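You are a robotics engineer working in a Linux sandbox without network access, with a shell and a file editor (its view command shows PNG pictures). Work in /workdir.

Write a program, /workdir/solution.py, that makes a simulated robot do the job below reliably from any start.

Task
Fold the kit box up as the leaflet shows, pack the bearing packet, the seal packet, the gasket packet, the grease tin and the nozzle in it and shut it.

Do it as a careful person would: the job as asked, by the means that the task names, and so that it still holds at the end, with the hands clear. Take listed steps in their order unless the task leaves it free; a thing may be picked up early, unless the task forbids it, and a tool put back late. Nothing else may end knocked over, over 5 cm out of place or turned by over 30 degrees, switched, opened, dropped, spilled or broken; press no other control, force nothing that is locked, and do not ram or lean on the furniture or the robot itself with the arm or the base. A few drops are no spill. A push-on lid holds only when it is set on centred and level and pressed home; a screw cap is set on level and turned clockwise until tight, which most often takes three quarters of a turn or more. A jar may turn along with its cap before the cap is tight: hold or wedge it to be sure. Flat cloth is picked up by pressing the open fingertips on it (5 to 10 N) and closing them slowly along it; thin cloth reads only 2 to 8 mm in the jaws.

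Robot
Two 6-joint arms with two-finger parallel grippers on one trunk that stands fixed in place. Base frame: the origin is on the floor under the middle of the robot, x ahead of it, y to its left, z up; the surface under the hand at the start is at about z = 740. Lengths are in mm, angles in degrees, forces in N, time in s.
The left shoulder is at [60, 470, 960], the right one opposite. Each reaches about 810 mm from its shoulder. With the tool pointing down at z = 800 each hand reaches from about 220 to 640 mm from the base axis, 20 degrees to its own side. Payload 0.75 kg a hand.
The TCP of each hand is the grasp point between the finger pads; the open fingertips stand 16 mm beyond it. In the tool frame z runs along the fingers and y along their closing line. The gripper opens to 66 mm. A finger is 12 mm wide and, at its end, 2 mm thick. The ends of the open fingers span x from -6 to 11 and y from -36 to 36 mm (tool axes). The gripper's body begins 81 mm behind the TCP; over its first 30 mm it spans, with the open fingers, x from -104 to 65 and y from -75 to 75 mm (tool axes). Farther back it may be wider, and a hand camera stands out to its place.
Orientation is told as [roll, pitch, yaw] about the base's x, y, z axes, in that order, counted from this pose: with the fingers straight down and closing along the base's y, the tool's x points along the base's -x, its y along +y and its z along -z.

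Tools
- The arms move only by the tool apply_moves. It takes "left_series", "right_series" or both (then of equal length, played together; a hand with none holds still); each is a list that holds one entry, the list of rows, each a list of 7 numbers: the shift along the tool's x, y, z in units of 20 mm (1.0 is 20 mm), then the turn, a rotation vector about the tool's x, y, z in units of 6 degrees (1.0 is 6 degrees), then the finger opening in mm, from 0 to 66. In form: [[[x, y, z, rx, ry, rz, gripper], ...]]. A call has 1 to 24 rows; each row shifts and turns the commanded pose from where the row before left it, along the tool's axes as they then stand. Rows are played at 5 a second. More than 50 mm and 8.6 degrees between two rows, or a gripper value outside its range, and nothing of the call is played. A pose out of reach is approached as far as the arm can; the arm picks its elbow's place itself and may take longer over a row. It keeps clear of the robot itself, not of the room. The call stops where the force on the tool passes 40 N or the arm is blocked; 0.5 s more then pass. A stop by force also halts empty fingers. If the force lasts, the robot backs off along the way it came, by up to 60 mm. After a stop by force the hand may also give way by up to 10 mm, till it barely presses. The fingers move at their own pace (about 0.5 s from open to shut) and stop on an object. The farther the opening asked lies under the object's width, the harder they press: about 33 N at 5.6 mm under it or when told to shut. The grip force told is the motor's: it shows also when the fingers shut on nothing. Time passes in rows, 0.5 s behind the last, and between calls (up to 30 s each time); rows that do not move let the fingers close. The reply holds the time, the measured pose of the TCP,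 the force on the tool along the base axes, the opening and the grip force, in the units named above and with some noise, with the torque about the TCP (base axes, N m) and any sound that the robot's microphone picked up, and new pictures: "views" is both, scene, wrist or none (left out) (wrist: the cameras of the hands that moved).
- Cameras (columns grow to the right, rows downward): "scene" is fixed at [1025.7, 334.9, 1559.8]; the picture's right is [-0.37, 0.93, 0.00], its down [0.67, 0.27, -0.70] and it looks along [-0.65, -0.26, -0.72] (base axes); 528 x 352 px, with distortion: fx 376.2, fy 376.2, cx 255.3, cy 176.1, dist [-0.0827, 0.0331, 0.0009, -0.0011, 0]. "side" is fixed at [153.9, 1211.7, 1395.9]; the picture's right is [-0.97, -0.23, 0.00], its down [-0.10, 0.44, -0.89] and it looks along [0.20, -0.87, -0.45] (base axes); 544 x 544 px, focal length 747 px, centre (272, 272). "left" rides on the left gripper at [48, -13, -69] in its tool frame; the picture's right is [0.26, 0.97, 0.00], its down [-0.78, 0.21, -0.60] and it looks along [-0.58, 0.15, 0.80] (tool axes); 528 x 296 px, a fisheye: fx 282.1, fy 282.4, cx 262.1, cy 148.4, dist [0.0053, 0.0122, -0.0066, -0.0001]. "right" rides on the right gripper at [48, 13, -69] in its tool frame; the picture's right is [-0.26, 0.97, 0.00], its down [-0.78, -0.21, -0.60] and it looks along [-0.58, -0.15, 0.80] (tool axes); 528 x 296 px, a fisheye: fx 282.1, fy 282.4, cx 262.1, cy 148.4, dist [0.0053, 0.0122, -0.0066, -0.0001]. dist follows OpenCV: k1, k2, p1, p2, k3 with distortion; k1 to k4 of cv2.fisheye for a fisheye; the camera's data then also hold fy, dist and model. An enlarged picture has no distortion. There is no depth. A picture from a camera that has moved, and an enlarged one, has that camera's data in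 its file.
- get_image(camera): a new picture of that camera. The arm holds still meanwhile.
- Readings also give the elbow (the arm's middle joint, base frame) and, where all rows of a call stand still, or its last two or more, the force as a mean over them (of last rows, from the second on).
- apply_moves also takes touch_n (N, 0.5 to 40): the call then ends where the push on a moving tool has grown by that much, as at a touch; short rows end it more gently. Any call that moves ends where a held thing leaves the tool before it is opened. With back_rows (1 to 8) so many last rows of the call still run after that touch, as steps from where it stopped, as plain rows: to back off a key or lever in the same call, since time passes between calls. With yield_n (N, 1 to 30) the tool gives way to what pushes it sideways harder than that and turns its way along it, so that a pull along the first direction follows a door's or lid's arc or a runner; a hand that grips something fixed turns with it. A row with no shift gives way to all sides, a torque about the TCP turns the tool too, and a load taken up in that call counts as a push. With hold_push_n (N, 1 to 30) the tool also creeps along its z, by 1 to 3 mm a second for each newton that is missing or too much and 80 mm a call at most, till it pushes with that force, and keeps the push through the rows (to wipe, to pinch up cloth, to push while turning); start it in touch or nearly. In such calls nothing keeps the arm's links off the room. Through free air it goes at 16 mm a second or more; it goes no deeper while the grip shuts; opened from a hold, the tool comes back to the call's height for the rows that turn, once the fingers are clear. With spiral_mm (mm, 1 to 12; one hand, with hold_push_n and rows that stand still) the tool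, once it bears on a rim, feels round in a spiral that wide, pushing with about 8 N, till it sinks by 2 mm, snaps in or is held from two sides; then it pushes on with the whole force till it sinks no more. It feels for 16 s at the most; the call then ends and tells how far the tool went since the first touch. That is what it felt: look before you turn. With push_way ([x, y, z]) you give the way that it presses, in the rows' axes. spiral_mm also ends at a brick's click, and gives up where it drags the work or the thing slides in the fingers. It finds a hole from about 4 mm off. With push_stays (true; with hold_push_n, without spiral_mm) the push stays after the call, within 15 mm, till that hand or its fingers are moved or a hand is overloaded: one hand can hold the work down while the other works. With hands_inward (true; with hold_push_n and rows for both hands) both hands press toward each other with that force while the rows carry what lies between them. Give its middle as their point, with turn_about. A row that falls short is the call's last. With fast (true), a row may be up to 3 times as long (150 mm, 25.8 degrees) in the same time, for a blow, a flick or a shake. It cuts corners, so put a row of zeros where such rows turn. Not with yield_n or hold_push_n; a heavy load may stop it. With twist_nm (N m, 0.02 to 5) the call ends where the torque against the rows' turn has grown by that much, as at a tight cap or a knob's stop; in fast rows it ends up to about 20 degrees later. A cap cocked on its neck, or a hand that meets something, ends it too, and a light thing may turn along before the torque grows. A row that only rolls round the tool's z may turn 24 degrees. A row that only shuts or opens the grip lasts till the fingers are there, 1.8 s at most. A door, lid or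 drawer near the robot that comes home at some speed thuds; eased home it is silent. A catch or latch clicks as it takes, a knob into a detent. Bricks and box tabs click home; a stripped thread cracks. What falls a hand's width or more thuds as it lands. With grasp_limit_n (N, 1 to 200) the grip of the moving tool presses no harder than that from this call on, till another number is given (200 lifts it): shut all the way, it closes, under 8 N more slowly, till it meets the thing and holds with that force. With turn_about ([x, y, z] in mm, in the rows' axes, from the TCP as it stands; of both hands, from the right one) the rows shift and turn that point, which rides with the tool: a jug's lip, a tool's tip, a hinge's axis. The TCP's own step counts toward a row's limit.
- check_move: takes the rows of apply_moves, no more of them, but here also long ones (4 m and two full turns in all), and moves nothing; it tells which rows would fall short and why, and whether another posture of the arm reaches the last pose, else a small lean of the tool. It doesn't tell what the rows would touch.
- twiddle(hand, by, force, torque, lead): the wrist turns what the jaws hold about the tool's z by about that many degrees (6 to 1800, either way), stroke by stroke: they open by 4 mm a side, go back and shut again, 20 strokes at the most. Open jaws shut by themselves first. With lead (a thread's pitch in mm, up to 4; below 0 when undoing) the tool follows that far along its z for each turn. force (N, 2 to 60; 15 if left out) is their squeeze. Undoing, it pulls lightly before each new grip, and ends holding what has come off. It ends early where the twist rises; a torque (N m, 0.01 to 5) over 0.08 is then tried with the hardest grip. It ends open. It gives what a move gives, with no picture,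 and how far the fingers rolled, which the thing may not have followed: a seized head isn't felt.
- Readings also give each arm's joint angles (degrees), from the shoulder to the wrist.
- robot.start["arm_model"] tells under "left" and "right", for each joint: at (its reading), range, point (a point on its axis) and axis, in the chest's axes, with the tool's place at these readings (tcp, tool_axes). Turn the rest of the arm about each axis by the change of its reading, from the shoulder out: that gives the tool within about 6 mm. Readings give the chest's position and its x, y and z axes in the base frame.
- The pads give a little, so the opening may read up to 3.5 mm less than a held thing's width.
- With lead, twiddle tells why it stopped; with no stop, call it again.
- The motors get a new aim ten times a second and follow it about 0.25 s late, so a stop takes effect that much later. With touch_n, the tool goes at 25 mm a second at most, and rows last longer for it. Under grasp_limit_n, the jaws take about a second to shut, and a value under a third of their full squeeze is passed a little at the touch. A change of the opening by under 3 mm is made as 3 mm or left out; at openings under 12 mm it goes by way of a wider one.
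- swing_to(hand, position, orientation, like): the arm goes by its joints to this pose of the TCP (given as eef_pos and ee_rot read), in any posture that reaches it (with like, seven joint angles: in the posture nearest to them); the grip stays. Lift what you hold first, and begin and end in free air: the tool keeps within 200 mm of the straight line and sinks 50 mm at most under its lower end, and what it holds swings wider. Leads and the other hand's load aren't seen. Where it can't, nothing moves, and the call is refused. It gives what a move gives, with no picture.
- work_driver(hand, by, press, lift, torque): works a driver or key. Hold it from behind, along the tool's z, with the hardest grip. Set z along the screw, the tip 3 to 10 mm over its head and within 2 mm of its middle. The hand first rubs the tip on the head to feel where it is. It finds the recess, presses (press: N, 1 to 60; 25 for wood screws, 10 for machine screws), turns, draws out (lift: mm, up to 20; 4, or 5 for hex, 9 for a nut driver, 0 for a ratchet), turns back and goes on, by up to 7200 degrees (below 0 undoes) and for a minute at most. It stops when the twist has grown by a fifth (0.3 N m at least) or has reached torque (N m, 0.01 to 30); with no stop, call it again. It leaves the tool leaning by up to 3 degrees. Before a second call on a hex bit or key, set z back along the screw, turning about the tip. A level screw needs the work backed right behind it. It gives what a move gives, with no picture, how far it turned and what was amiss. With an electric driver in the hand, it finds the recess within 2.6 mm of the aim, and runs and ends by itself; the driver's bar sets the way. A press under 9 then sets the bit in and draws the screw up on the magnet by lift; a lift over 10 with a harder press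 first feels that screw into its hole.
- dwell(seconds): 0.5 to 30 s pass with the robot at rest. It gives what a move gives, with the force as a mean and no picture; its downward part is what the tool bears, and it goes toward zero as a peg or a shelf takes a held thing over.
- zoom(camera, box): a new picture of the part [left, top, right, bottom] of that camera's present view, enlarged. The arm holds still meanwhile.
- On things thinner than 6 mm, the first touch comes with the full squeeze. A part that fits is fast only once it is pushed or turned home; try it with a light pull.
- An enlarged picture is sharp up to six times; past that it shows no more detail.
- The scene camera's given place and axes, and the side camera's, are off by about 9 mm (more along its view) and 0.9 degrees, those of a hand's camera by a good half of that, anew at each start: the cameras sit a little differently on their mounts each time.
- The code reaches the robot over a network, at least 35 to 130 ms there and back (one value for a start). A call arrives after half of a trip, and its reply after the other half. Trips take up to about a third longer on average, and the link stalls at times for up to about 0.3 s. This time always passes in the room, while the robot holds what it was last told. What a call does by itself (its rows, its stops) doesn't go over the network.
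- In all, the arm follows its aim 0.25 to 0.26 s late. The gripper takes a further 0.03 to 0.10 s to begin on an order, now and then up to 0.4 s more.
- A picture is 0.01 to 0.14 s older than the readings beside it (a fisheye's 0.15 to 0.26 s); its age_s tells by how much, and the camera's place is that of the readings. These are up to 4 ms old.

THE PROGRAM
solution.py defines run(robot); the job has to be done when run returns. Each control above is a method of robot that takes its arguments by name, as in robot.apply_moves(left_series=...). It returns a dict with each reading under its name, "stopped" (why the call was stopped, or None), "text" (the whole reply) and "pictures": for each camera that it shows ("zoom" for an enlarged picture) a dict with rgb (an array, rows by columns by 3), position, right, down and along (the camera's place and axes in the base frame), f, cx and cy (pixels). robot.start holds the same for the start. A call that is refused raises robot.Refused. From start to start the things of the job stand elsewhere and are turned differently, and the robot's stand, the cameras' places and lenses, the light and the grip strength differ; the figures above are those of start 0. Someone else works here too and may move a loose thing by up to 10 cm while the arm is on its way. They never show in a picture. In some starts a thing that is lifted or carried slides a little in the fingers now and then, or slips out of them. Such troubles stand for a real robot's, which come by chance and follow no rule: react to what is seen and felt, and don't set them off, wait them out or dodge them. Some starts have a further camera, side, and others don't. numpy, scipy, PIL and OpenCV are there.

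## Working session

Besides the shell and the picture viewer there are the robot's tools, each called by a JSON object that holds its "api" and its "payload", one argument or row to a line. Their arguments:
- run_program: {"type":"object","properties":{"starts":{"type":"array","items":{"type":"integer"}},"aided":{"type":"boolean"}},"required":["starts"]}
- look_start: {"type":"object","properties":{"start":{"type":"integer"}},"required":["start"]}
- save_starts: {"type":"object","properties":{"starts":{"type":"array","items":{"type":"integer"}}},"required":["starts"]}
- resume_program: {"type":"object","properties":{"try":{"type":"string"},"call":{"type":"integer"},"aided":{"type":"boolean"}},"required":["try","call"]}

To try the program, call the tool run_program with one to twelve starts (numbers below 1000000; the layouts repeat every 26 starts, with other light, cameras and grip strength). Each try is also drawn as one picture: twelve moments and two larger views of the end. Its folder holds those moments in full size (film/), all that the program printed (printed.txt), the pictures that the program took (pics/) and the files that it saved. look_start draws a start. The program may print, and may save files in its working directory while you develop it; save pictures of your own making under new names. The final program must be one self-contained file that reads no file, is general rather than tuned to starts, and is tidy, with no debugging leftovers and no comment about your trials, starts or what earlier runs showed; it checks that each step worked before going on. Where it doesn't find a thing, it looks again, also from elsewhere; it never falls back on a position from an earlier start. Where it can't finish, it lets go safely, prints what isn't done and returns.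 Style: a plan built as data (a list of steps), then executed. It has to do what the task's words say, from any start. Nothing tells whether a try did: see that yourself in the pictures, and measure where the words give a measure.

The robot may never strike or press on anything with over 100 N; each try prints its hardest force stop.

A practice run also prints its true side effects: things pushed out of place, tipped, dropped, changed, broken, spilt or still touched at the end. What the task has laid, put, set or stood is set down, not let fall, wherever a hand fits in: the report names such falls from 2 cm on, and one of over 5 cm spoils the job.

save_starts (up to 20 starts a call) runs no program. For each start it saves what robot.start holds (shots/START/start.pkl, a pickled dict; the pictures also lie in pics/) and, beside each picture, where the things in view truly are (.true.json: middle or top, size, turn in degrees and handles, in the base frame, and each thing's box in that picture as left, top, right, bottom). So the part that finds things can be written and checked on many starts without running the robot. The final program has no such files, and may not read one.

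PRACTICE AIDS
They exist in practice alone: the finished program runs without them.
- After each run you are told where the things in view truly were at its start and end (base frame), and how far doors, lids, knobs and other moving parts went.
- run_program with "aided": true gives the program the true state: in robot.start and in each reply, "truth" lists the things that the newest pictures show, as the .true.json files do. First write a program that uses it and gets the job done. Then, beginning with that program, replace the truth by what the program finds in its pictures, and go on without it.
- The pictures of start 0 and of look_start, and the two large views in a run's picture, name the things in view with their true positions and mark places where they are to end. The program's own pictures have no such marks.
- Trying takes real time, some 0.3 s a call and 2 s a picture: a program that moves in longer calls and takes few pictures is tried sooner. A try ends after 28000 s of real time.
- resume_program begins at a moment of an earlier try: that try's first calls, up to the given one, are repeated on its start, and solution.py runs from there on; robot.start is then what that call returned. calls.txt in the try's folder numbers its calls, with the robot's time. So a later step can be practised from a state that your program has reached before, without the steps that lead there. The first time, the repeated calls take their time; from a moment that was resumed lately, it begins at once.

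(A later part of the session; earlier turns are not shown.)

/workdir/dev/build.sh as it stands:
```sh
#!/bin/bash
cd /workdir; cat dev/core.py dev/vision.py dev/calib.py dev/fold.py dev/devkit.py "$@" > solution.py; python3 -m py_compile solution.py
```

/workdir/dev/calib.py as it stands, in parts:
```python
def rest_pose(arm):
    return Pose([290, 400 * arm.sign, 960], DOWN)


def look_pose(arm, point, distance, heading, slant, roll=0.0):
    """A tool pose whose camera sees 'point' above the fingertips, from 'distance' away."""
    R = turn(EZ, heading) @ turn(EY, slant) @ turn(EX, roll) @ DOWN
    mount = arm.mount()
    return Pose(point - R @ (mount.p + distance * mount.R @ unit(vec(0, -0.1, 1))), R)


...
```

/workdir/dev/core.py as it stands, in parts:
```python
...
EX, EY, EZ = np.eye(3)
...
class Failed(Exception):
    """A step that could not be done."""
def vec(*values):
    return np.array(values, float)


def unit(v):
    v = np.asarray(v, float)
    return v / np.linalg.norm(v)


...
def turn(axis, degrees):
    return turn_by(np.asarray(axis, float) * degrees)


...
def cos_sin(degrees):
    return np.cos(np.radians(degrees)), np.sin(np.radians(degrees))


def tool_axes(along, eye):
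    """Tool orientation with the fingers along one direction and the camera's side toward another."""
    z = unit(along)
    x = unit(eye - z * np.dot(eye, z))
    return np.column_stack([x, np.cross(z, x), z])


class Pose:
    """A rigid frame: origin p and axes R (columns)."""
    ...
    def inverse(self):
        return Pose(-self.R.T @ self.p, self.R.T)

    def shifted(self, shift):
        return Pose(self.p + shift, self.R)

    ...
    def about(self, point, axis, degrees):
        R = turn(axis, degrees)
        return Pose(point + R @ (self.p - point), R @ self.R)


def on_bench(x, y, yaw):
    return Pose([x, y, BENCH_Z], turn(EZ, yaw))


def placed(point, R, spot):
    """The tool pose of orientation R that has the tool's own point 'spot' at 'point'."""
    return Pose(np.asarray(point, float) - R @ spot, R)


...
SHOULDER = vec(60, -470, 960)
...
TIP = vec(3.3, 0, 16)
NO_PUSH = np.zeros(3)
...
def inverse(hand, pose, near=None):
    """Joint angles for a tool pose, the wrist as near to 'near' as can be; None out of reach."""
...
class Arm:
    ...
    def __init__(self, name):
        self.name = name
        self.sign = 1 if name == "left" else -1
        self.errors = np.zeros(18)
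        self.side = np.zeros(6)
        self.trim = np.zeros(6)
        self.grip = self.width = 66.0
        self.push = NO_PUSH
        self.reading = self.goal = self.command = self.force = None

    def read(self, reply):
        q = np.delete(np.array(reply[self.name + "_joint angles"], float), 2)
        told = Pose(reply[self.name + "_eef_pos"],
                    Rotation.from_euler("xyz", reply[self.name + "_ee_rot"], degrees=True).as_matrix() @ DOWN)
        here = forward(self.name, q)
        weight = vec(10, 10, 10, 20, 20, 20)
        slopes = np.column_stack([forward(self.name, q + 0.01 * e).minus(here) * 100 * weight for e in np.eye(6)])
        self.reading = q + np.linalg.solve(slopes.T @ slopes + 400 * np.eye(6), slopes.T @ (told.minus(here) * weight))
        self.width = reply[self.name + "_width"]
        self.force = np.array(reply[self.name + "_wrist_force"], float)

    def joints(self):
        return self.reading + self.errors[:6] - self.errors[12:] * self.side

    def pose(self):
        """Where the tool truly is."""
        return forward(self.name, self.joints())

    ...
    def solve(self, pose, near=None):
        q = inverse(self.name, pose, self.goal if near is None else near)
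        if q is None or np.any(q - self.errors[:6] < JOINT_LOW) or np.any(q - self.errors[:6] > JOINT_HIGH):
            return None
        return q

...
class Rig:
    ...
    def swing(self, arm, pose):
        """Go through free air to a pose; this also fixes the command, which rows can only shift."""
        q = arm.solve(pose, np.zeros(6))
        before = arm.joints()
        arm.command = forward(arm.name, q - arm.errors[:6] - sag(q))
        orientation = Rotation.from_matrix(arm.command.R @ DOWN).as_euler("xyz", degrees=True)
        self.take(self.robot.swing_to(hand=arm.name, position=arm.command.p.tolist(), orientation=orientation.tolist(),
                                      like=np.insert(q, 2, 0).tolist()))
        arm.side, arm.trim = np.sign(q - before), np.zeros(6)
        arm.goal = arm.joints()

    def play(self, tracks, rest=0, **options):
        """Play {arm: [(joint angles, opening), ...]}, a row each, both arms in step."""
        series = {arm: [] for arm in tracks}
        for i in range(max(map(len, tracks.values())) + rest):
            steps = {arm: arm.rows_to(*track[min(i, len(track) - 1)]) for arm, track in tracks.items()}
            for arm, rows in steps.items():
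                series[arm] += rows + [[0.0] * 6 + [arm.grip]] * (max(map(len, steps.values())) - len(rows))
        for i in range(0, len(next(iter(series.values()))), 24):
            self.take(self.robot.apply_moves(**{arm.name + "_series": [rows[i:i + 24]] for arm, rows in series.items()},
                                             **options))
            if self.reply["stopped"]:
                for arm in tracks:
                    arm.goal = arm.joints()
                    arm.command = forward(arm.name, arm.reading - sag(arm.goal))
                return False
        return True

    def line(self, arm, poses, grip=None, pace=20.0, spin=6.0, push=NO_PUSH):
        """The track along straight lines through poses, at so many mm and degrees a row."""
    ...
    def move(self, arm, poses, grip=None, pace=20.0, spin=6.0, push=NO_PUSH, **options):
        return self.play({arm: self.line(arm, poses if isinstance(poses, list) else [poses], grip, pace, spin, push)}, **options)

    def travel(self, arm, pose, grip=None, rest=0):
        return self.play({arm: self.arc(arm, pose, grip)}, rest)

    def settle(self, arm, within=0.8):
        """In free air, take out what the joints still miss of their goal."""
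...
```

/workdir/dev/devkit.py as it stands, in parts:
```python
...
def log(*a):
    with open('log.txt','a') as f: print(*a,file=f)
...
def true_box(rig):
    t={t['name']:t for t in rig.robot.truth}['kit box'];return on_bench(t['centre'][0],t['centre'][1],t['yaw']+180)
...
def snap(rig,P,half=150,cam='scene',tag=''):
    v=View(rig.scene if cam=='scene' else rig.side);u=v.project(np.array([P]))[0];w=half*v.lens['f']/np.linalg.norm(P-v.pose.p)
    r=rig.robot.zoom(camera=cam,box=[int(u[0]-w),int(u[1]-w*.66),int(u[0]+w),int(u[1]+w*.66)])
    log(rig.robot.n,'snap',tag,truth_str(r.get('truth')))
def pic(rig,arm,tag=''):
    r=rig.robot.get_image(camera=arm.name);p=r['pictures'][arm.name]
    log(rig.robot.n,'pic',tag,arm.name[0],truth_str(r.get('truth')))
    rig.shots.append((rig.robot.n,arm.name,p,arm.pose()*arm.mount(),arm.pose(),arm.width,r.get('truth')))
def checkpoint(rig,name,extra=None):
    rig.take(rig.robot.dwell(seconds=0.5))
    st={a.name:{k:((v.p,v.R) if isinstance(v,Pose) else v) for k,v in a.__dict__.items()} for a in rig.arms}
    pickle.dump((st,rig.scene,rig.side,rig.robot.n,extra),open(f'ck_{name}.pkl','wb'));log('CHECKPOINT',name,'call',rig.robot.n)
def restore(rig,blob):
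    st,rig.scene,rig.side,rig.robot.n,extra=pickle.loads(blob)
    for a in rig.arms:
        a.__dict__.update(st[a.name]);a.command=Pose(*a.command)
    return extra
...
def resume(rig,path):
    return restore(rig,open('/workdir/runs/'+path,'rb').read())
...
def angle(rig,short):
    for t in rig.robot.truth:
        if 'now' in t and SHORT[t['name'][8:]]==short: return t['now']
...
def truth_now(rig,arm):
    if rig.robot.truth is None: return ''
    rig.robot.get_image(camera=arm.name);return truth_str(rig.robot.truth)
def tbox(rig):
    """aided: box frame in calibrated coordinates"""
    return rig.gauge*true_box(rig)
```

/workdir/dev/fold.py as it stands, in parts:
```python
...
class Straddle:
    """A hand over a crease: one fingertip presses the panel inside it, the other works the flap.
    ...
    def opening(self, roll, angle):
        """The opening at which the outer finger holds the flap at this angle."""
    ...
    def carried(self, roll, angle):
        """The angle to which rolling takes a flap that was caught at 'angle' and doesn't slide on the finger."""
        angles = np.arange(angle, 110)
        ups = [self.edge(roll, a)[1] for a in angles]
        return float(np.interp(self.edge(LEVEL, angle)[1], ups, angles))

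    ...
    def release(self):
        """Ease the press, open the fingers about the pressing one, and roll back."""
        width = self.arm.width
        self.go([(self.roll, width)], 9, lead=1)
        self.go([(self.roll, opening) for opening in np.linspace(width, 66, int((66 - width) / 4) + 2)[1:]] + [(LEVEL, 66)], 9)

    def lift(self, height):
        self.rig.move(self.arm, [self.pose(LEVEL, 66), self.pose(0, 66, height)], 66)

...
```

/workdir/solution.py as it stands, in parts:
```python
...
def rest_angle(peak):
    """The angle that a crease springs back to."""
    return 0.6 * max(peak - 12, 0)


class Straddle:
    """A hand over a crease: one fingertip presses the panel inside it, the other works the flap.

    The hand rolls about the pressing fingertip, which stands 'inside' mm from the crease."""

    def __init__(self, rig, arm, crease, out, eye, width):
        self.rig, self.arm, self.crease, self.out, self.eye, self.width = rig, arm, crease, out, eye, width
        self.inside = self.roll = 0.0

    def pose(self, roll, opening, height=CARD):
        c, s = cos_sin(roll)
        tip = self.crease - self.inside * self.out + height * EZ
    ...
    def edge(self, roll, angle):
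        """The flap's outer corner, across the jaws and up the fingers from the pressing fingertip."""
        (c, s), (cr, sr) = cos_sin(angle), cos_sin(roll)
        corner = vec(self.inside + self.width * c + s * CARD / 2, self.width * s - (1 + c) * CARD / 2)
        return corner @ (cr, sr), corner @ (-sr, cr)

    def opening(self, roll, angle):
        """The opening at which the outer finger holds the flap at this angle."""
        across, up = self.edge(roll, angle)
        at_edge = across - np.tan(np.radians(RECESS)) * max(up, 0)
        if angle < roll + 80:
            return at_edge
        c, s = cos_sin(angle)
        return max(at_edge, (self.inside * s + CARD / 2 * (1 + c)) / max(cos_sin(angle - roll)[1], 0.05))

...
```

```bash
cd /workdir; python3 - <<'E'
s=open('dev/core.py').read()
s=s.replace('''            if self.reply["stopped"]:
                for arm in tracks:
                    arm.goal = arm.joints()
''','''            if self.reply["stopped"] or "out of reach" in self.reply["text"]:
                for arm in tracks:
                    arm.goal, arm.push, arm.lost = arm.joints(), NO_PUSH, True
''')
s=s.replace('''        self.push = NO_PUSH
        self.reading''','''        self.push = NO_PUSH
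        self.lost = True
        self.reading''')
s=s.replace("arm.side, arm.trim = np.sign(q - before), np.zeros(6)","arm.side, arm.trim, arm.push, arm.lost = np.sign(q - before), np.zeros(6), NO_PUSH, False")
s=s.replace('''    def travel(self, arm, pose, grip=None, rest=0):
''','''    def travel(self, arm, pose, grip=None, rest=0):
        if arm.lost:
            self.swing(arm, arm.pose().shifted(15 * EZ))
''')
open('dev/core.py','w').write(s)
s=open('dev/devkit.py').read()
s=s.replace("a.__dict__.update(st[a.name]);","a.lost=False;a.__dict__.update(st[a.name]);")
open('dev/devkit.py','w').write(s)
E
cat > tmp/e.py <<'E'
def experiment(rig):
    place=resume(rig,'009_start0/ck_cal.pkl');rig.gauge=on_bench(*place)*true_box(rig).inverse()
    L,R=rig.left,rig.right
    for arm,pt,eye,w,nm in ((L,(86.5,45),(0,1),46.7,'LS'),(R,(82.3,-220),(0,-1),38.7,'LW')):
      if nm=='LW': rig.travel(L,rest_pose(L))
      for G,p,inw,top in ((10,32,-3,8),(13,32,-3,8),(16,36,-3,8),(10,36,-1.5,8),(13,36,-1.5,8),(12,36,-2,24),(12,36,-2,24)):
        a0=angle(rig,nm) or 0
        b=tbox(rig);h=Straddle(rig,arm,b(vec(*pt,0)),b.R@EX,b.R@vec(*eye,0),w);h.inside=63-w
        rig.travel(arm,h.pose(0,66,40),66)
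        rig.move(arm,h.pose(-2.6,66,10));h.go([(-2.6,66)],0);h.go([(-2.6,66)],p)
        def go(rs,inw,**kw):
            st=[(r,h.opening(r,h.carried(r,a0))) for r in rs];h.roll=rs[-1]
            tr=rig.line(arm,[h.pose(*x) for x in st],44,pace=8,spin=4.5,push=-p*EZ-inw*h.out);rig.play({arm:tr},**kw)
        go([-2.7],inw,rest=5,grasp_limit_n=G);w0=arm.width;truth_now(rig,arm);m0=(b.p-tbox(rig).p)@h.out
        go(np.arange(-1.5,top+1,1.5),inw);g=rig.reply[arm.name+'_gripper_force'];w1=arm.width;F=arm.force
        truth_now(rig,arm);al=angle(rig,nm);m1=(b.p-tbox(rig).p)@h.out
        h.release();h.lift(30);truth_now(rig,arm)
        log(nm,'G',G,'P',p,'in',inw,'| w',w0,w1,'g',g,'Fo %.0f Fz %.0f'%(F@h.out,F[2]),'al',al,'rest',angle(rig,nm),'moved in %.0f %.0f %.0f'%(m0,m1,(b.p-tbox(rig).p)@h.out))
E
dev/build.sh tmp/e.py
```

```text
(no output)
```

{"api": "resume_program", "payload": {
  "try": "009_start0",
  "call": 31,
  "aided": true
}}

```text
start 0: the program ran to its end; ended at 311 s after 169 calls; force stops 0; side effects: none; picture: runs/029_start0/film.png
truly, at the start (base frame, mm): kit box middle [395.0, 81.0, 741.0], turned -178.0 degrees; bearing packet middle [542.0, 337.0, 754.0], turned 144.0 degrees; kit box inside top [395.0, 80.0, 743.0], turned -178.0 degrees; seal packet middle [380.0, 363.0, 753.0], turned 2.0 degrees; gasket packet middle [480.0, 474.0, 749.0], turned 61.0 degrees; grease tin middle [295.0, -305.0, 751.0], turned -36.0 degrees; nozzle middle [463.0, -413.0, 755.0], turned -95.0 degrees; kit box back wall middle [398.0, -24.0, 741.0], turned to -0.0 degrees (shut 90.0, open 0.0); kit box right back ear middle [288.0, -26.0, 741.0], turned to 0.0 degrees (shut 90.0, open 0.0); kit box lid middle [401.0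, -124.0, 741.0], turned to 0.0 degrees (shut 90.0, open 0.0); kit box right lid wing middle [301.0, -130.0, 741.0], turned to 0.0 degrees (shut 90.0, open 0.0); kit box inner wall middle [391.0, 240.0, 741.0], turned to 0.0 degrees (shut 90.0, open 0.0); kit box right side middle [285.0, 78.0, 741.0], turned to 0.0 degrees (shut 90.0, open 0.0); kit box wall top middle [392.0, 213.0, 741.0], turned to -0.0 degrees (shut 90.0, open 0.0); kit box left back ear middle [508.0, -20.0, 741.0], turned to 0.0 degrees (shut 90.0, open 0.0); kit box front wall middle [392.0, 187.0, 741.0], turned to -0.0 degrees (shut 90.0, open 0.0)
truly, at the end (base frame, mm): kit box middle [351.0, 72.0, 742.0], turned -180.0 degrees; bearing packet middle [542.0, 337.0, 754.0], turned 144.0 degrees; kit box inside top [351.0, 70.0, 743.0], turned -180.0 degrees; seal packet middle [380.0, 363.0, 753.0], turned 2.0 degrees; gasket packet middle [480.0, 474.0, 749.0], turned 61.0 degrees; grease tin middle [295.0, -305.0, 751.0], turned -36.0 degrees; nozzle middle [463.0, -413.0, 755.0], turned -95.0 degrees; kit box left lid wing middle [448.0, -137.0, 753.0], turned to 39.0 degrees (shut 90.0, open 0.0); kit box lid middle [352.0, -134.0, 741.0], turned to 0.0 degrees (shut 90.0, open 0.0); kit box left back ear middle [461.0, -33.0, 742.0], turned to 0.0 degrees (shut 90.0, open 0.0); kit box lid flap middle [352.0, -229.0, 742.0], turned to 0.1 degrees (shut 90.0, open 0.0); kit box back wall middle [351.0, -34.0, 742.0], turned to -0.0 degrees (shut 90.0, open 0.0); kit box right lid wing middle [252.0, -137.0, 742.0], turned to 0.1 degrees (shut 90.0, open 0.0); kit box left side middle [461.0, 72.0, 742.0], turned to 0.0 degrees (shut 90.0, open 0.0); kit box right back ear middle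 [242.0, -33.0, 742.0], turned to 0.0 degrees (shut 90.0, open 0.0); kit box inner wall middle [351.0, 230.0, 742.0], turned to -0.0 degrees (shut 90.0, open 0.0)
truly, parts that move: kit box back wall turns from 90 (shut) to 0 (open) degrees: -0 at the start, -0.1 to -0 on the way, -0 at the end; kit box right back ear turns from 90 (shut) to 0 (open) degrees: 0 at the start, 0 to 0 on the way, 0 at the end; kit box lid turns from 90 (shut) to 0 (open) degrees: 0 at the start, 0 to 0.1 on the way, 0 at the end; kit box right lid wing turns from 90 (shut) to 0 (open) degrees: 0 at the start, 0 to 0.1 on the way, 0.1 at the end; kit box inner wall turns from 90 (shut) to 0 (open) degrees: 0 at the start, 0 to 0 on the way, -0 at the end; kit box right side turns from 90 (shut) to 0 (open) degrees: 0 at the start, 0 to 0 on the way, 0 at the end; kit box wall top turns from 90 (shut) to 0 (open) degrees: -0 at the start, -0 to -0 on the way, -0 at the end; kit box left back ear turns from 90 (shut) to 0 (open) degrees: 0 at the start, 0 to 0 on the way, 0 at the end
```

```bash
cd /workdir; cat $(ls -d runs/*|tail -1)/log.txt
```

```text
LS G 10 P 32 in -3 | w 58.9 57.9 g 8.6 Fo 8 Fz 22 al 11.3 rest 0.0 moved in -1 -0 4
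LS G 13 P 32 in -3 | w 57.9 45.1 g 0.0 Fo 2 Fz 23 al 0.2 rest 0.2 moved in -1 -0 5
LS G 16 P 36 in -3 | w 58.9 58.2 g 16.2 Fo 8 Fz 26 al 13.0 rest 0.0 moved in -1 -1 2
LS G 10 P 36 in -1.5 | w 58.6 57.9 g 9.1 Fo 11 Fz 24 al 12.4 rest 0.0 moved in 0 0 4
LS G 13 P 36 in -1.5 | w 58.9 58.2 g 10.7 Fo 10 Fz 25 al 12.5 rest 0.0 moved in -1 -1 4
LS G 12 P 36 in -2 | w 58.9 42.2 g 0.1 Fo 2 Fz 26 al 0.0 rest 0.0 moved in 0 1 5
LS G 12 P 36 in -2 | w 59.5 42.6 g 0.1 Fo 2 Fz 23 al 0.0 rest 0.0 moved in 0 -0 2
LW G 10 P 32 in -3 | w 60.5 59.8 g 8.5 Fo 11 Fz 22 al 15.8 rest 1.5 moved in 0 0 2
LW G 13 P 32 in -3 | w 63.0 62.1 g 12.5 Fo 10 Fz 22 al 18.3 rest 4.5 moved in 0 -1 1
LW G 16 P 36 in -3 | w 59.8 58.6 g 14.5 Fo 13 Fz 25 al 20.9 rest 6.0 moved in 0 -1 1
LW G 10 P 36 in -1.5 | w 60.5 59.5 g 10.0 Fo 14 Fz 25 al 22.4 rest 7.4 moved in 1 1 3
LW G 13 P 36 in -1.5 | w 60.8 59.5 g 12.0 Fo 12 Fz 24 al 23.6 rest 8.5 moved in 0 0 3
LW G 12 P 36 in -2 | w 63.0 54.1 g 8.5 Fo 9 Fz 23 al 51.7 rest 24.7 moved in 0 0 3
LW G 12 P 36 in -2 | w 56.3 43.2 g 0.0 Fo 8 Fz 21 al 75.0 rest 39.0 moved in 0 0 5
```

```bash
cd /workdir; cat > tmp/e.py <<'E'
def experiment(rig):
    place=resume(rig,'009_start0/ck_cal.pkl');rig.gauge=on_bench(*place)*true_box(rig).inverse()
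    L,R=rig.left,rig.right;w=46.7;nm='LS';G,p,inw,top=11,32,-2,18
    for tag,arm,Y,eye,yaw,pitch,span,lev in (('low',L,45,1,0,0,66,-3.2),('yaw',L,45,1,10,0,64,-2.6),('pitch',L,45,1,0,8,64,-2.6),('Y',L,-30,1,0,0,64,-2.6),('eye',L,45,-1,0,0,64,-2.6),('right',R,-50,-1,0,0,64,-2.6)):
        if arm is R: rig.travel(L,rest_pose(L))
        a0=angle(rig,nm) or 0
        b=tbox(rig);h=Straddle(rig,arm,b(vec(86.5,Y,0)),b.R@EX,b.R@vec(0,eye,0),w);h.inside=span-w
        def pose(r,o,z=3):
            P=h.pose(r,o,z+5*np.sin(np.radians(abs(pitch))));A=h.crease-h.inside*h.out+z*EZ
            return P.about(A,h.out,pitch).about(A,EZ,yaw)
        def go(st,grip,push,**kw):
            h.roll=st[-1][0];rig.play({arm:rig.line(arm,[pose(*x) for x in st],grip,pace=8,spin=4.5,push=push)},**kw)
        try:
            rig.travel(arm,pose(0,66,60),66)
            go([(lev,66,10)],66,NO_PUSH);go([(lev,66)],66,NO_PUSH);go([(lev,66)],66,-p*EZ)
            path=lambda rs:[(r,h.opening(r,h.carried(r,a0))) for r in rs]
            go(path([lev]),44,-p*EZ-inw*h.out,rest=5,grasp_limit_n=G);w0=arm.width
            go(path(np.arange(-1.5,top+1,1.5)),44,-p*EZ-inw*h.out);g=rig.reply[arm.name+'_gripper_force'];w1=arm.width;F=arm.force
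            truth_now(rig,arm);al=angle(rig,nm)
            h.release();h.lift(60);truth_now(rig,arm)
            log(tag,'| w',w0,w1,'g',g,'Fo %.0f Fz %.0f'%(F@h.out,F[2]),'al',al,'rest',angle(rig,nm),'moved in %.0f'%((b.p-tbox(rig).p)@h.out))
            if angle(rig,nm)>2: break
        except Failed as e: log(tag,e)
E
dev/build.sh tmp/e.py
```

```text
(no output)
```

{"api": "resume_program", "payload": {
  "try": "009_start0",
  "call": 31,
  "aided": true
}}

```text
start 0: the program ran to its end; ended at 171 s after 57 calls; force stops 0; side effects: none; picture: runs/030_start0/film.png
truly, at the start (base frame, mm): kit box middle [395.0, 81.0, 741.0], turned -178.0 degrees; bearing packet middle [542.0, 337.0, 754.0], turned 144.0 degrees; kit box inside top [395.0, 80.0, 743.0], turned -178.0 degrees; seal packet middle [380.0, 363.0, 753.0], turned 2.0 degrees; gasket packet middle [480.0, 474.0, 749.0], turned 61.0 degrees; grease tin middle [295.0, -305.0, 751.0], turned -36.0 degrees; nozzle middle [463.0, -413.0, 755.0], turned -95.0 degrees; kit box back wall middle [398.0, -24.0, 741.0], turned to -0.0 degrees (shut 90.0, open 0.0); kit box right back ear middle [288.0, -26.0, 741.0], turned to 0.0 degrees (shut 90.0, open 0.0); kit box lid middle [401.0, -124.0, 741.0], turned to 0.0 degrees (shut 90.0, open 0.0); kit box right lid wing middle [301.0, -130.0, 741.0], turned to 0.0 degrees (shut 90.0, open 0.0); kit box inner wall middle [391.0, 240.0, 741.0], turned to 0.0 degrees (shut 90.0, open 0.0); kit box right side middle [285.0, 78.0, 741.0], turned to 0.0 degrees (shut 90.0, open 0.0); kit box wall top middle [392.0, 213.0, 741.0], turned to -0.0 degrees (shut 90.0, open 0.0); kit box left back ear middle [508.0, -20.0, 741.0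], turned to 0.0 degrees (shut 90.0, open 0.0); kit box front wall middle [392.0, 187.0, 741.0], turned to -0.0 degrees (shut 90.0, open 0.0)
truly, at the end (base frame, mm): kit box middle [379.0, 91.0, 742.0], turned -174.0 degrees; bearing packet middle [542.0, 337.0, 754.0], turned 144.0 degrees; kit box inside top [380.0, 89.0, 743.0], turned -174.0 degrees; seal packet middle [380.0, 363.0, 753.0], turned 2.0 degrees; gasket packet middle [480.0, 474.0, 749.0], turned 61.0 degrees; grease tin middle [295.0, -305.0, 751.0], turned -36.0 degrees; nozzle middle [463.0, -413.0, 755.0], turned -95.0 degrees; kit box inner wall middle [363.0, 249.0, 742.0], turned to -0.0 degrees (shut 90.0, open 0.0); kit box wall top middle [366.0, 222.0, 742.0], turned to -0.0 degrees (shut 90.0, open 0.0); kit box front wall middle [368.0, 196.0, 742.0], turned to 0.1 degrees (shut 90.0, open 0.0); kit box right front ear middle [259.0, 186.0, 742.0], turned to 0.0 degrees (shut 90.0, open 0.0); kit box lid flap middle [411.0, -208.0, 741.0], turned to 0.0 degrees (shut 90.0, open 0.0); kit box left front ear middle [478.0, 209.0, 742.0], turned to 0.0 degrees (shut 90.0, open 0.0); kit box right lid wing middle [302.0, -127.0, 742.0], turned to 0.0 degrees (shut 90.0, open 0.0); kit box lid middle [401.0, -113.0, 741.0], turned to 0.0 degrees (shut 90.0, open 0.0); kit box right side middle [270.0, 79.0, 742.0], turned to 0.0 degrees (shut 90.0, open 0.0)
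truly, parts that move: kit box back wall turns from 90 (shut) to 0 (open) degrees: -0 at the start, -0 to -0 on the way, -0 at the end; kit box right back ear turns from 90 (shut) to 0 (open) degrees: 0 at the start, 0 to 0 on the way, 0 at the end; kit box lid turns from 90 (shut) to 0 (open) degrees: 0 at the start, 0 to 0 on the way, 0 at the end; kit box right lid wing turns from 90 (shut) to 0 (open) degrees: 0 at the start, 0 to 0 on the way, 0 at the end; kit box inner wall turns from 90 (shut) to 0 (open) degrees: 0 at the start, 0 to 0 on the way, -0 at the end; kit box right side turns from 90 (shut) to 0 (open) degrees: 0 at the start, 0 to 0 on the way, 0 at the end; kit box wall top turns from 90 (shut) to 0 (open) degrees: -0 at the start, -0 to -0 on the way, -0 at the end; kit box left back ear turns from 90 (shut) to 0 (open) degrees: 0 at the start, 0 to 0 on the way, 0 at the end
```

```bash
cd /workdir; cat $(ls -d runs/*|tail -1)/log.txt
```

```text
low | w 61.8 42.9 g 0.0 Fo 6 Fz 20 al 0.0 rest 0.0 moved in 4
yaw | w 62.7 43.2 g 0.0 Fo 4 Fz 21 al 0.0 rest 0.0 moved in 3
pitch | w 60.8 42.2 g 0.1 Fo -2 Fz 25 al 0.1 rest 0.1 moved in 4
Y | w 63.4 44.2 g 0.0 Fo 3 Fz 23 al 0.0 rest 0.0 moved in 2
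eye | w 61.4 44.2 g 0.1 Fo 2 Fz 22 al 0.0 rest 0.0 moved in 3
right the right hand can't reach [478.  58. 816.]
```

```bash
cd /workdir; python3 - <<'E'
s=open('tmp/e.py').read()
s=s.replace("G,p,inw,top=11,32,-2,18","top=18;arm,Y,eye,yaw,pitch,span,lev=L,45,1,0,0,65,-2.7")
a=s.index("    for tag,arm");b=s.index("\n",a)
s=s[:a]+"    for G,p,inw in ((18,38,0),(24,38,0),(30,38,0),(12,38,4),(18,38,4),(12,38,8),(7,38,8)):\n        tag=(G,p,inw)"+s[b:]
s=s.replace("go(path([lev]),44,-p*EZ-inw*h.out,rest=5,grasp_limit_n=G);w0=arm.width","go(path([lev]),44,-p*EZ,rest=5,grasp_limit_n=9);w0=arm.width;go(path([-2]),44,-p*EZ-inw*h.out,rest=2,grasp_limit_n=G);w0=(w0,arm.width,rig.reply['left_gripper_force'])")
s=s.replace("if angle(rig,nm)>2: break","if angle(rig,nm)>2 or tbox(rig).p[0]<340: break")
open('tmp/e.py','w').write(s)
E
dev/build.sh tmp/e.py
```

```text
(no output)
```

{"api": "resume_program", "payload": {
  "try": "009_start0",
  "call": 31,
  "aided": true
}}

```text
start 0: the program ran to its end; ended at 128 s after 36 calls; force stops 0; side effects: none; picture: runs/031_start0/film.png
truly, at the start (base frame, mm): kit box middle [395.0, 81.0, 741.0], turned -178.0 degrees; bearing packet middle [542.0, 337.0, 754.0], turned 144.0 degrees; kit box inside top [395.0, 80.0, 743.0], turned -178.0 degrees; seal packet middle [380.0, 363.0, 753.0], turned 2.0 degrees; gasket packet middle [480.0, 474.0, 749.0], turned 61.0 degrees; grease tin middle [295.0, -305.0, 751.0], turned -36.0 degrees; nozzle middle [463.0, -413.0, 755.0], turned -95.0 degrees; kit box back wall middle [398.0, -24.0, 741.0], turned to -0.0 degrees (shut 90.0, open 0.0); kit box right back ear middle [288.0, -26.0, 741.0], turned to 0.0 degrees (shut 90.0, open 0.0); kit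 box lid middle [401.0, -124.0, 741.0], turned to 0.0 degrees (shut 90.0, open 0.0); kit box right lid wing middle [301.0, -130.0, 741.0], turned to 0.0 degrees (shut 90.0, open 0.0); kit box inner wall middle [391.0, 240.0, 741.0], turned to 0.0 degrees (shut 90.0, open 0.0); kit box right side middle [285.0, 78.0, 741.0], turned to 0.0 degrees (shut 90.0, open 0.0); kit box wall top middle [392.0, 213.0, 741.0], turned to -0.0 degrees (shut 90.0, open 0.0); kit box left back ear middle [508.0, -20.0, 741.0], turned to 0.0 degrees (shut 90.0, open 0.0); kit box front wall middle [392.0, 187.0, 741.0], turned to -0.0 degrees (shut 90.0, open 0.0)
truly, at the end (base frame, mm): kit box middle [373.0, 84.0, 742.0], turned -174.0 degrees; bearing packet middle [542.0, 337.0, 754.0], turned 144.0 degrees; kit box inside top [373.0, 82.0, 743.0], turned -174.0 degrees; seal packet middle [380.0, 363.0, 753.0], turned 2.0 degrees; gasket packet middle [480.0, 474.0, 749.0], turned 61.0 degrees; grease tin middle [295.0, -305.0, 751.0], turned -36.0 degrees; nozzle middle [463.0, -413.0, 755.0], turned -95.0 degrees; kit box left side middle [482.0, 96.0, 744.0], turned to 5.4 degrees (shut 90.0, open 0.0); kit box left front ear middle [470.0, 203.0, 744.0], turned to 0.0 degrees (shut 90.0, open 0.0); kit box front wall middle [361.0, 188.0, 742.0], turned to 0.4 degrees (shut 90.0, open 0.0); kit box left back ear middle [493.0, -8.0, 744.0], turned to 0.0 degrees (shut 90.0, open 0.0); kit box wall top middle [358.0, 215.0, 742.0], turned to -0.0 degrees (shut 90.0, open 0.0); kit box inner wall middle [355.0, 241.0, 742.0], turned to -0.0 degrees (shut 90.0, open 0.0); kit box back wall middle [384.0, -21.0, 742.0], turned to 0.0 degrees (shut 90.0, open 0.0); kit box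 right side middle [263.0, 71.0, 742.0], turned to 0.0 degrees (shut 90.0, open 0.0); kit box right front ear middle [251.0, 178.0, 742.0], turned to 0.0 degrees (shut 90.0, open 0.0)
truly, parts that move: kit box back wall turns from 90 (shut) to 0 (open) degrees: -0 at the start, -0 to -0 on the way, 0 at the end; kit box right back ear turns from 90 (shut) to 0 (open) degrees: 0 at the start, 0 to 0 on the way, 0 at the end; kit box lid turns from 90 (shut) to 0 (open) degrees: 0 at the start, 0 to 0 on the way, 0 at the end; kit box right lid wing turns from 90 (shut) to 0 (open) degrees: 0 at the start, 0 to 0 on the way, 0 at the end; kit box inner wall turns from 90 (shut) to 0 (open) degrees: 0 at the start, 0 to 0 on the way, -0 at the end; kit box right side turns from 90 (shut) to 0 (open) degrees: 0 at the start, 0 to 0 on the way, 0 at the end; kit box wall top turns from 90 (shut) to 0 (open) degrees: -0 at the start, -0 to -0 on the way, -0 at the end; kit box left back ear turns from 90 (shut) to 0 (open) degrees: 0 at the start, 0 to 0 on the way, 0 at the end
```

```bash
cd /workdir; cat $(ls -d runs/*|tail -1)/log.txt
```

```text
(18, 38, 0) | w (62.1, 62.1, 15.7) 42.2 g 0.1 Fo 7 Fz 26 al 0.2 rest 0.2 moved in 4
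(24, 38, 0) | w (63.7, 61.4, 19.1) 44.5 g 0.0 Fo 7 Fz 30 al 1.4 rest 1.4 moved in 4
(30, 38, 0) | w (61.4, 50.6, 20.0) 47.0 g 8.6 Fo 11 Fz 26 al 21.6 rest 5.4 moved in 14
```

```bash
cd /workdir
cat > dev/box.py <<'E'


# ---------------------------------------------------------------- the box

CARD = 3.0
SIDES = {1: "left", -1: "right"}


def both_halves(half):
    return half + [(-x, y) for x, y in half[::-1]]


def panel_table():
    """For each panel: its parent, a point of its crease, the way to its free edge and its outline, all in the flat blank."""
    table = {
        "base": (None, None, None, both_halves([(86.5, 81.5), (86.5, -81.5)])),
        "front wall": ("base", (0, 81.5), (0, 1), both_halves([(87.7, 81.5), (87.7, 128.5)])),
        "wall top": ("front wall", (0, 128.5), (0, 1), both_halves([(83, 128.5), (83, 135.3)])),
        "inner wall": ("wall top", (0, 135.3), (0, 1),
                       both_halves([(83, 135.3), (80.7, 180), (65, 180), (63, 183), (32, 183), (30, 180)])),
        "back wall": ("base", (0, -81.5), (0, -1), both_halves([(86.5, -81.5), (86.5, -129)])),
        "lid": ("back wall", (0, -129), (0, -1), both_halves([(82.3, -129), (82.3, -282.6)])),
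        "lid flap": ("lid", (0, -282.6), (0, -1), both_halves([(77, -282.6), (65.7, -321.5)]))}
    for s, word in SIDES.items():
        for name, parent, (x, y), (dx, dy), outline in [
                ("side", "base", (86.5, 0), (1, 0), [(86.5, 78.6), (133.2, 78.6), (133.2, -78.6), (86.5, -78.6)]),
                ("front ear", word + " side", (110.5, 78.6), (0, 1),
                 [(89.6, 78.6), (89.6, 137.7), (121.5, 137.7), (131.5, 118), (131.5, 78.6)]),
                ("back ear", word + " side", (110.5, -78.6), (0, -1),
                 [(89.6, -78.6), (89.6, -132.7), (121.5, -132.7), (131.5, -113), (131.5, -78.6)]),
                ("wing", "lid", (82.3, -220), (1, 0), [(82.3, -135.5), (90, -137), (100.5, -146.5), (111, -160),
                                                       (121, -178), (121, -260.6), (82.3, -275.3)])]:
            table[f"{word} {name}"] = (parent, (s * x, y), (s * dx, dy), [(s * x, y) for x, y in outline])
    return table


PANELS = panel_table()
FLAPS = list(PANELS)[1:]
FLAP_WIDTH = {"side": 46.7, "wing": 38.7, "flap": 38.9, "wall": 44.7, "top": 51.5}


class Box:
    """The box as last seen: its place on the bench and the angle of each crease."""

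    def __init__(self, place, angles=None):
        self.place = np.array(place, float)
        self.angles = dict(angles or dict.fromkeys(FLAPS, 0.0))

    def frames(self):
        """For each panel the pose that takes it from the flat blank to where it is."""
        frames = {"base": on_bench(*self.place)}
        for name in FLAPS:
            parent, point, out, _ = PANELS[name]
            fold = Pose(np.zeros(3), np.eye(3)).about(vec(*point, CARD / 2), vec(out[1], -out[0], 0), self.angles[name])
            frames[name] = frames[parent] * fold
        return frames

    def at(self, x, y, z=0.0):
        return on_bench(*self.place)(vec(x, y, z))

    def way(self, x, y, z=0.0):
        return turn(EZ, self.place[2]) @ vec(x, y, z)
E
cat > dev/fold.py <<'E'


# ---------------------------------------------------------------- folding a flap that lies on the bench

RECESS = 5.8
HOVER = 75.0
LEVEL = -2.7
SQUEEZES = [11, 18, 30, 24, 30, 30, 14, 30]


def rest_angle(peak):
    """The angle that a crease springs back to."""
    return 0.6 * max(peak - 12, 0)


class Straddle:
    """A hand over a crease: one fingertip presses the panel inside it, the other works the flap.

    The hand rolls about the pressing fingertip, which stands 'inside' mm from the crease."""

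    def __init__(self, rig, arm, box, name, eye, along=0.0):
        self.rig, self.arm, self.eye = rig, arm, eye
        _, point, out, _ = PANELS[name]
        self.crease, self.out = box.at(*point) + along * eye, box.way(*out)
        self.width, self.angle = FLAP_WIDTH[name.split()[-1]], max(box.angles[name], 0)
        self.press = float(np.clip(25 - 11 * self.out @ unit((arm.shoulder - self.crease) * (1, 1, 0)), 17, 36))
        self.inside = self.roll = 0.0

    def pose(self, roll, opening, height=CARD):
        c, s = cos_sin(roll)
        tip = self.crease - self.inside * self.out + height * EZ
        return placed(tip + (c * self.out + s * EZ) * opening / 2, tool_axes(s * self.out - c * EZ, self.eye), TIP)

    def edge(self, roll, angle):
        """The flap's outer corner, across the jaws and up the fingers from the pressing fingertip."""
        (c, s), (cr, sr) = cos_sin(angle), cos_sin(roll)
        corner = vec(self.inside + self.width * c + s * CARD / 2, self.width * s - (1 + c) * CARD / 2)
        return corner @ (cr, sr), corner @ (-sr, cr)

    def opening(self, roll, angle):
        """The opening at which the outer finger holds the flap at this angle."""
        across, up = self.edge(roll, angle)
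        at_edge = across - np.tan(np.radians(RECESS)) * max(up, 0)
        if angle < roll + 80:
            return at_edge
        c, s = cos_sin(angle)
        return max(at_edge, (self.inside * s + CARD / 2 * (1 + c)) / max(cos_sin(angle - roll)[1], 0.05))

    def carried(self, roll):
        """The stage at this roll while the flap's edge doesn't slide on the finger."""
        angles = np.arange(self.angle, 110)
        angle = np.interp(self.edge(LEVEL, self.angle)[1], [self.edge(roll, a)[1] for a in angles], angles)
        return roll, self.opening(roll, angle)

    def go(self, stages, press, grip=None, lead=0.0, **options):
        """Move through (roll, opening) stages; the fingers are told 'grip', or 'lead' mm less than the opening."""
        self.roll = stages[-1][0]
        grips = [float(np.clip(opening - lead, 0, 66)) for _, opening in stages] if grip is None else grip
        track = self.rig.line(self.arm, [self.pose(*stage) for stage in stages], grips, pace=8, spin=4.5, push=-press * EZ)
        return self.rig.play({self.arm: track}, **options)

    def land(self, inside, press):
        self.inside = inside
        self.rig.travel(self.arm, self.pose(0, 66, HOVER), 66)
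        self.rig.move(self.arm, self.pose(LEVEL, 66, 10), 66)
        self.rig.settle(self.arm, 1.5)
        return self.go([(LEVEL, 66)], 0) and self.go([(LEVEL, 66)], press)

    def leave(self):
        """Ease the press, open the fingers about the pressing one, roll back and rise."""
        width = self.arm.width
        self.go([(self.roll, width)], 9, lead=1)
        self.go([(self.roll, opening) for opening in np.linspace(width, 66, int((66 - width) / 4) + 2)[1:]] + [(0, 66)], 9)
        self.rig.move(self.arm, [self.pose(0, 66), self.pose(0, 66, HOVER)], 66)

    def break_crease(self, squeeze):
        """Catch the edge of a flap that lies nearly flat and roll it up."""
        arm = self.arm
        if self.land(63 - self.opening(LEVEL, self.angle) + self.inside, self.press):
            self.go([self.carried(LEVEL)], self.press, 46, rest=5, grasp_limit_n=9)
            caught = arm.width
            self.go([self.carried(roll) for roll in np.r_[-2, -2, np.arange(-1, 16, 1.5)]], self.press, caught - 12, grasp_limit_n=squeeze)
            log("   caught", caught, arm.width, arm.squeeze)
            if arm.squeeze > 3 and not arm.lost:
                self.go([self.carried(roll) for roll in np.arange(16, 33, 2.0)], self.press, arm.width - 14, grasp_limit_n=10)
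        self.leave()

    def fold(self, peak):
        """Close the fingers on a flap that stands clear of the bench till it is bent to 'peak', or as far as the jaws allow."""
        inside = min(34, 62 - self.opening(LEVEL, self.angle) + self.inside)
        peak = min(peak, 60 + 3 * inside)
        if self.land(inside, min(self.press, 24)):
            way = np.r_[np.linspace((LEVEL, self.angle), (30, min(self.angle + 50, peak - 20)), 11), np.linspace((30, self.angle + 50), (30, peak), 9)[1:]]
            stages = [(roll, self.opening(roll, angle)) for roll, angle in way]
            self.go(stages, min(self.press, 24), lead=2, rest=2, grasp_limit_n=16)
            log("   folded", round(inside), peak, self.arm.width, round(stages[-1][1], 1), self.arm.squeeze, truth_now(self.rig, self.arm))
        self.leave()


def raise_flap(job, arm, name, eye, along, peak):
    """Work a flap that lies on the bench till it rests as one does that was bent to 'peak'."""
    squeezes = iter(SQUEEZES)
    for _ in range(12):
        hand = Straddle(job.rig, arm, job.box, name, job.box.way(*eye), along)
        if hand.angle > rest_angle(peak) - 6:
            return
        if hand.angle < 17:
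            hand.break_crease(next(squeezes, 30) if hand.angle < 3 else 12)
        else:
            hand.fold(peak)
        job.look(arm, name)
    raise Failed(f"the {name} doesn't stay up")
E
python3 - <<'E'
s=open('/workdir/dev/core.py').read()
s=s.replace('''        self.errors = np.zeros(18)
''','''        self.shoulder = SHOULDER * (1, -self.sign, 1)
        self.errors = np.zeros(18)
''').replace('''        self.force = np.array(reply''','''        self.squeeze = reply[self.name + "_gripper_force"]
        self.force = np.array(reply''').replace("self.reading = self.goal = self.command = self.force = None","self.reading = self.goal = self.command = self.force = self.squeeze = None")
open('/workdir/dev/core.py','w').write(s)
s=open('/workdir/dev/devkit.py').read()
s+='''
class TrueJob:
    """aided stand-in for the tracker"""
    def __init__(s,rig,path):
        s.rig=rig;ex=resume(rig,path)
        if isinstance(ex,dict): rig.gauge=Pose(*ex['gauge']);s.box=Box(ex['place'],ex['angles'])
        else: rig.gauge=on_bench(*ex)*true_box(rig).inverse();s.box=Box(ex)
    def update(s):
        b=tbox(s.rig);s.box.place=vec(b.p[0],b.p[1],np.degrees(np.arctan2(b.R[1,0],b.R[0,0])))
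        for t in s.rig.robot.truth:
            if 'now' in t: s.box.angles[t['name'][8:].replace('lid wing','wing')]=t['now']
    def look(s,arm,name=None,view=True):
        rig=s.rig
        if view:
            for d,sl in((290,-15),(260,-10),(230,0)):
                pose=look_pose(arm,s.box.at(0,-10 if name not in('lid','lid flap','left wing','right wing') else -170),d,-55*arm.sign,sl)
                if arm.solve(pose,np.zeros(6)) is not None: break
            rig.travel(arm,pose,66,rest=1)
        pic(rig,arm,name);s.update()
    def scene(s,tag=''):
        r=s.rig.robot.get_image(camera='scene');s.update();snap(s.rig,s.box.at(0,0,20),170,tag=tag)
    def save(s,name): checkpoint(s.rig,name,dict(gauge=(s.rig.gauge.p,s.rig.gauge.R),place=s.box.place,angles=s.box.angles))
'''
open('/workdir/dev/devkit.py','w').write(s)
E
sed -i 's#dev/vision.py dev/calib.py#dev/box.py dev/vision.py dev/calib.py#' dev/build.sh
cat > tmp/e.py <<'E'
def experiment(rig):
    job=TrueJob(rig,'009_start0/ck_cal.pkl');L,R=rig.left,rig.right
    for nm in('right side','left side'):
        raise_flap(job,L,nm,(0,1),40,138)
    job.scene();job.save('sides')
E
dev/build.sh tmp/e.py
```

```text
(no output)
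```

{"api": "resume_program", "payload": {
  "try": "009_start0",
  "call": 31,
  "aided": true
}}

```text
start 0: the program ran to its end; ended at 375 s after 164 calls; force stops 0; side effects: none; picture: runs/032_start0/film.png
truly, at the start (base frame, mm): kit box middle [395.0, 81.0, 741.0], turned -178.0 degrees; bearing packet middle [542.0, 337.0, 754.0], turned 144.0 degrees; kit box inside top [395.0, 80.0, 743.0], turned -178.0 degrees; seal packet middle [380.0, 363.0, 753.0], turned 2.0 degrees; gasket packet middle [480.0, 474.0, 749.0], turned 61.0 degrees; grease tin middle [295.0, -305.0, 751.0], turned -36.0 degrees; nozzle middle [463.0, -413.0, 755.0], turned -95.0 degrees; kit box back wall middle [398.0, -24.0, 741.0], turned to -0.0 degrees (shut 90.0, open 0.0); kit box right back ear middle [288.0, -26.0, 741.0], turned to 0.0 degrees (shut 90.0, open 0.0); kit box lid middle [401.0, -124.0, 741.0], turned to 0.0 degrees (shut 90.0, open 0.0); kit box right lid wing middle [301.0, -130.0, 741.0], turned to 0.0 degrees (shut 90.0, open 0.0); kit box inner wall middle [391.0, 240.0, 741.0], turned to 0.0 degrees (shut 90.0, open 0.0); kit box right side middle [285.0, 78.0, 741.0], turned to 0.0 degrees (shut 90.0, open 0.0); kit box wall top middle [392.0, 213.0, 741.0], turned to -0.0 degrees (shut 90.0, open 0.0); kit box left back ear middle [508.0, -20.0, 741.0], turned to 0.0 degrees (shut 90.0, open 0.0); kit box front wall middle [392.0, 187.0, 741.0], turned to -0.0 degrees (shut 90.0, open 0.0)
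truly, at the end (base frame, mm): kit box middle [342.0, 75.0, 742.0], turned -168.0 degrees; bearing packet middle [542.0, 337.0, 754.0], turned 144.0 degrees; kit box inside top [342.0, 73.0, 743.0], turned -168.0 degrees; seal packet middle [380.0, 363.0, 753.0], turned 2.0 degrees; gasket packet middle [480.0, 474.0, 749.0], turned 61.0 degrees; grease tin middle [295.0, -305.0, 751.0], turned -36.0 degrees; nozzle middle [463.0, -413.0, 755.0], turned -95.0 degrees; kit box right front ear middle [228.0, 160.0, 764.0], turned to -1.1 degrees (shut 90.0, open 0.0); kit box right side middle [252.0, 55.0, 764.0], turned to 75.2 degrees (shut 90.0, open 0.0); kit box front wall middle [319.0, 178.0, 742.0], turned to 0.0 degrees (shut 90.0, open 0.0); kit box wall top middle [314.0, 204.0, 742.0], turned to -0.0 degrees (shut 90.0, open 0.0); kit box inner wall middle [308.0, 230.0, 742.0], turned to -0.0 degrees (shut 90.0, open 0.0); kit box left front ear middle [411.0, 200.0, 764.0], turned to -0.0 degrees (shut 90.0, open 0.0); kit box left side middle [434.0, 95.0, 764.0], turned to 71.3 degrees (shut 90.0, open 0.0); kit box right back ear middle [274.0, -47.0, 764.0], turned to -1.2 degrees (shut 90.0, open 0.0); kit box back wall middle [365.0, -28.0, 742.0], turned to -0.0 degrees (shut 90.0, open 0.0)
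truly, parts that move: kit box back wall turns from 90 (shut) to 0 (open) degrees: -0 at the start, -0 to 0.1 on the way, -0 at the end; kit box right back ear turns from 90 (shut) to 0 (open) degrees: 0 at the start, -1.8 to 0 on the way, -1.2 at the end; kit box lid turns from 90 (shut) to 0 (open) degrees: 0 at the start, 0 to 0 on the way, 0 at the end; kit box right lid wing turns from 90 (shut) to 0 (open) degrees: 0 at the start, 0 to 0 on the way, 0 at the end; kit box inner wall turns from 90 (shut) to 0 (open) degrees: 0 at the start, 0 to 0 on the way, -0 at the end; kit box right side turns from 90 (shut) to 0 (open) degrees: 0 at the start, 0 to 135.1 on the way, 75.2 at the end; kit box wall top turns from 90 (shut) to 0 (open) degrees: -0 at the start, -0 to -0 on the way, -0 at the end; kit box left back ear turns from 90 (shut) to 0 (open) degrees: 0 at the start, 0 to 0.1 on the way, 0.1 at the end
```

```bash
cd /workdir; cat $(ls -d runs/*|tail -1)/log.txt
```

```text
   caught 61.4 59.8 9.2
43 pic right side l box[397, 80, 742] y2 t0 RS=16
   caught 63.7 60.2 9.6
56 pic right side l box[398, 81, 742] y2 t0 RS=32
   folded 25 136.0850934194065 17.0 18.7 0.0 box[400, 78, 741] y2 t0 RS=121
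68 pic right side l box[404, 80, 742] y2 t0 RS=65
   folded 34 138 24.0 24.3 1.2 box[404, 79, 741] y2 t0 RBE=-2 RFE=-2 RS=135
82 pic right side l box[407, 82, 742] y2 t0 RBE=-1 RFE=-1 RS=76
   caught 58.9 45.4 0.0
94 pic left side l box[403, 83, 742] y2 t0 RBE=-1 RFE=-1 RS=76
   caught 60.8 47.7 0.0
108 pic left side l box[400, 82, 742] y3 t0 RBE=-1 RFE=-1 RS=76
   caught 60.5 46.4 0.1
120 pic left side l box[390, 82, 742] y4 t0 RBE=-1 RFE=-1 RS=76
   caught 64.3 50.6 0.0
134 pic left side l box[388, 81, 742] y5 t0 LS=3 RBE=-1 RFE=-1 RS=76
   caught 62.1 51.8 6.3
149 pic left side l box[374, 81, 742] y8 t0 LS=16 RBE=-1 RFE=-1 RS=75
   caught 61.4 56.3 9.2
164 pic left side l box[361, 78, 742] y10 t0 LS=30 RBE=-1 RFE=-1 RS=75
   folded 24 131.86920034188077 17.0 18.7 0.1 box[352, 80, 741] y12 t0 LS=99 RFE=-1 RS=75
178 pic left side l box[345, 77, 742] y12 t0 LS=54 RBE=-1 RFE=-1 RS=75
   folded 34 138 23.7 24.3 1.2 box[345, 77, 741] y12 t0 LS=130 RFE=-1 RS=75
192 pic left side l box[342, 75, 742] y12 t0 LS=71 RBE=-1 RFE=-1 RS=75
194 snap  box[342, 75, 742] y12 t0 LS=71 RBE=-1 RFE=-1 RS=75
CHECKPOINT sides call 195
```

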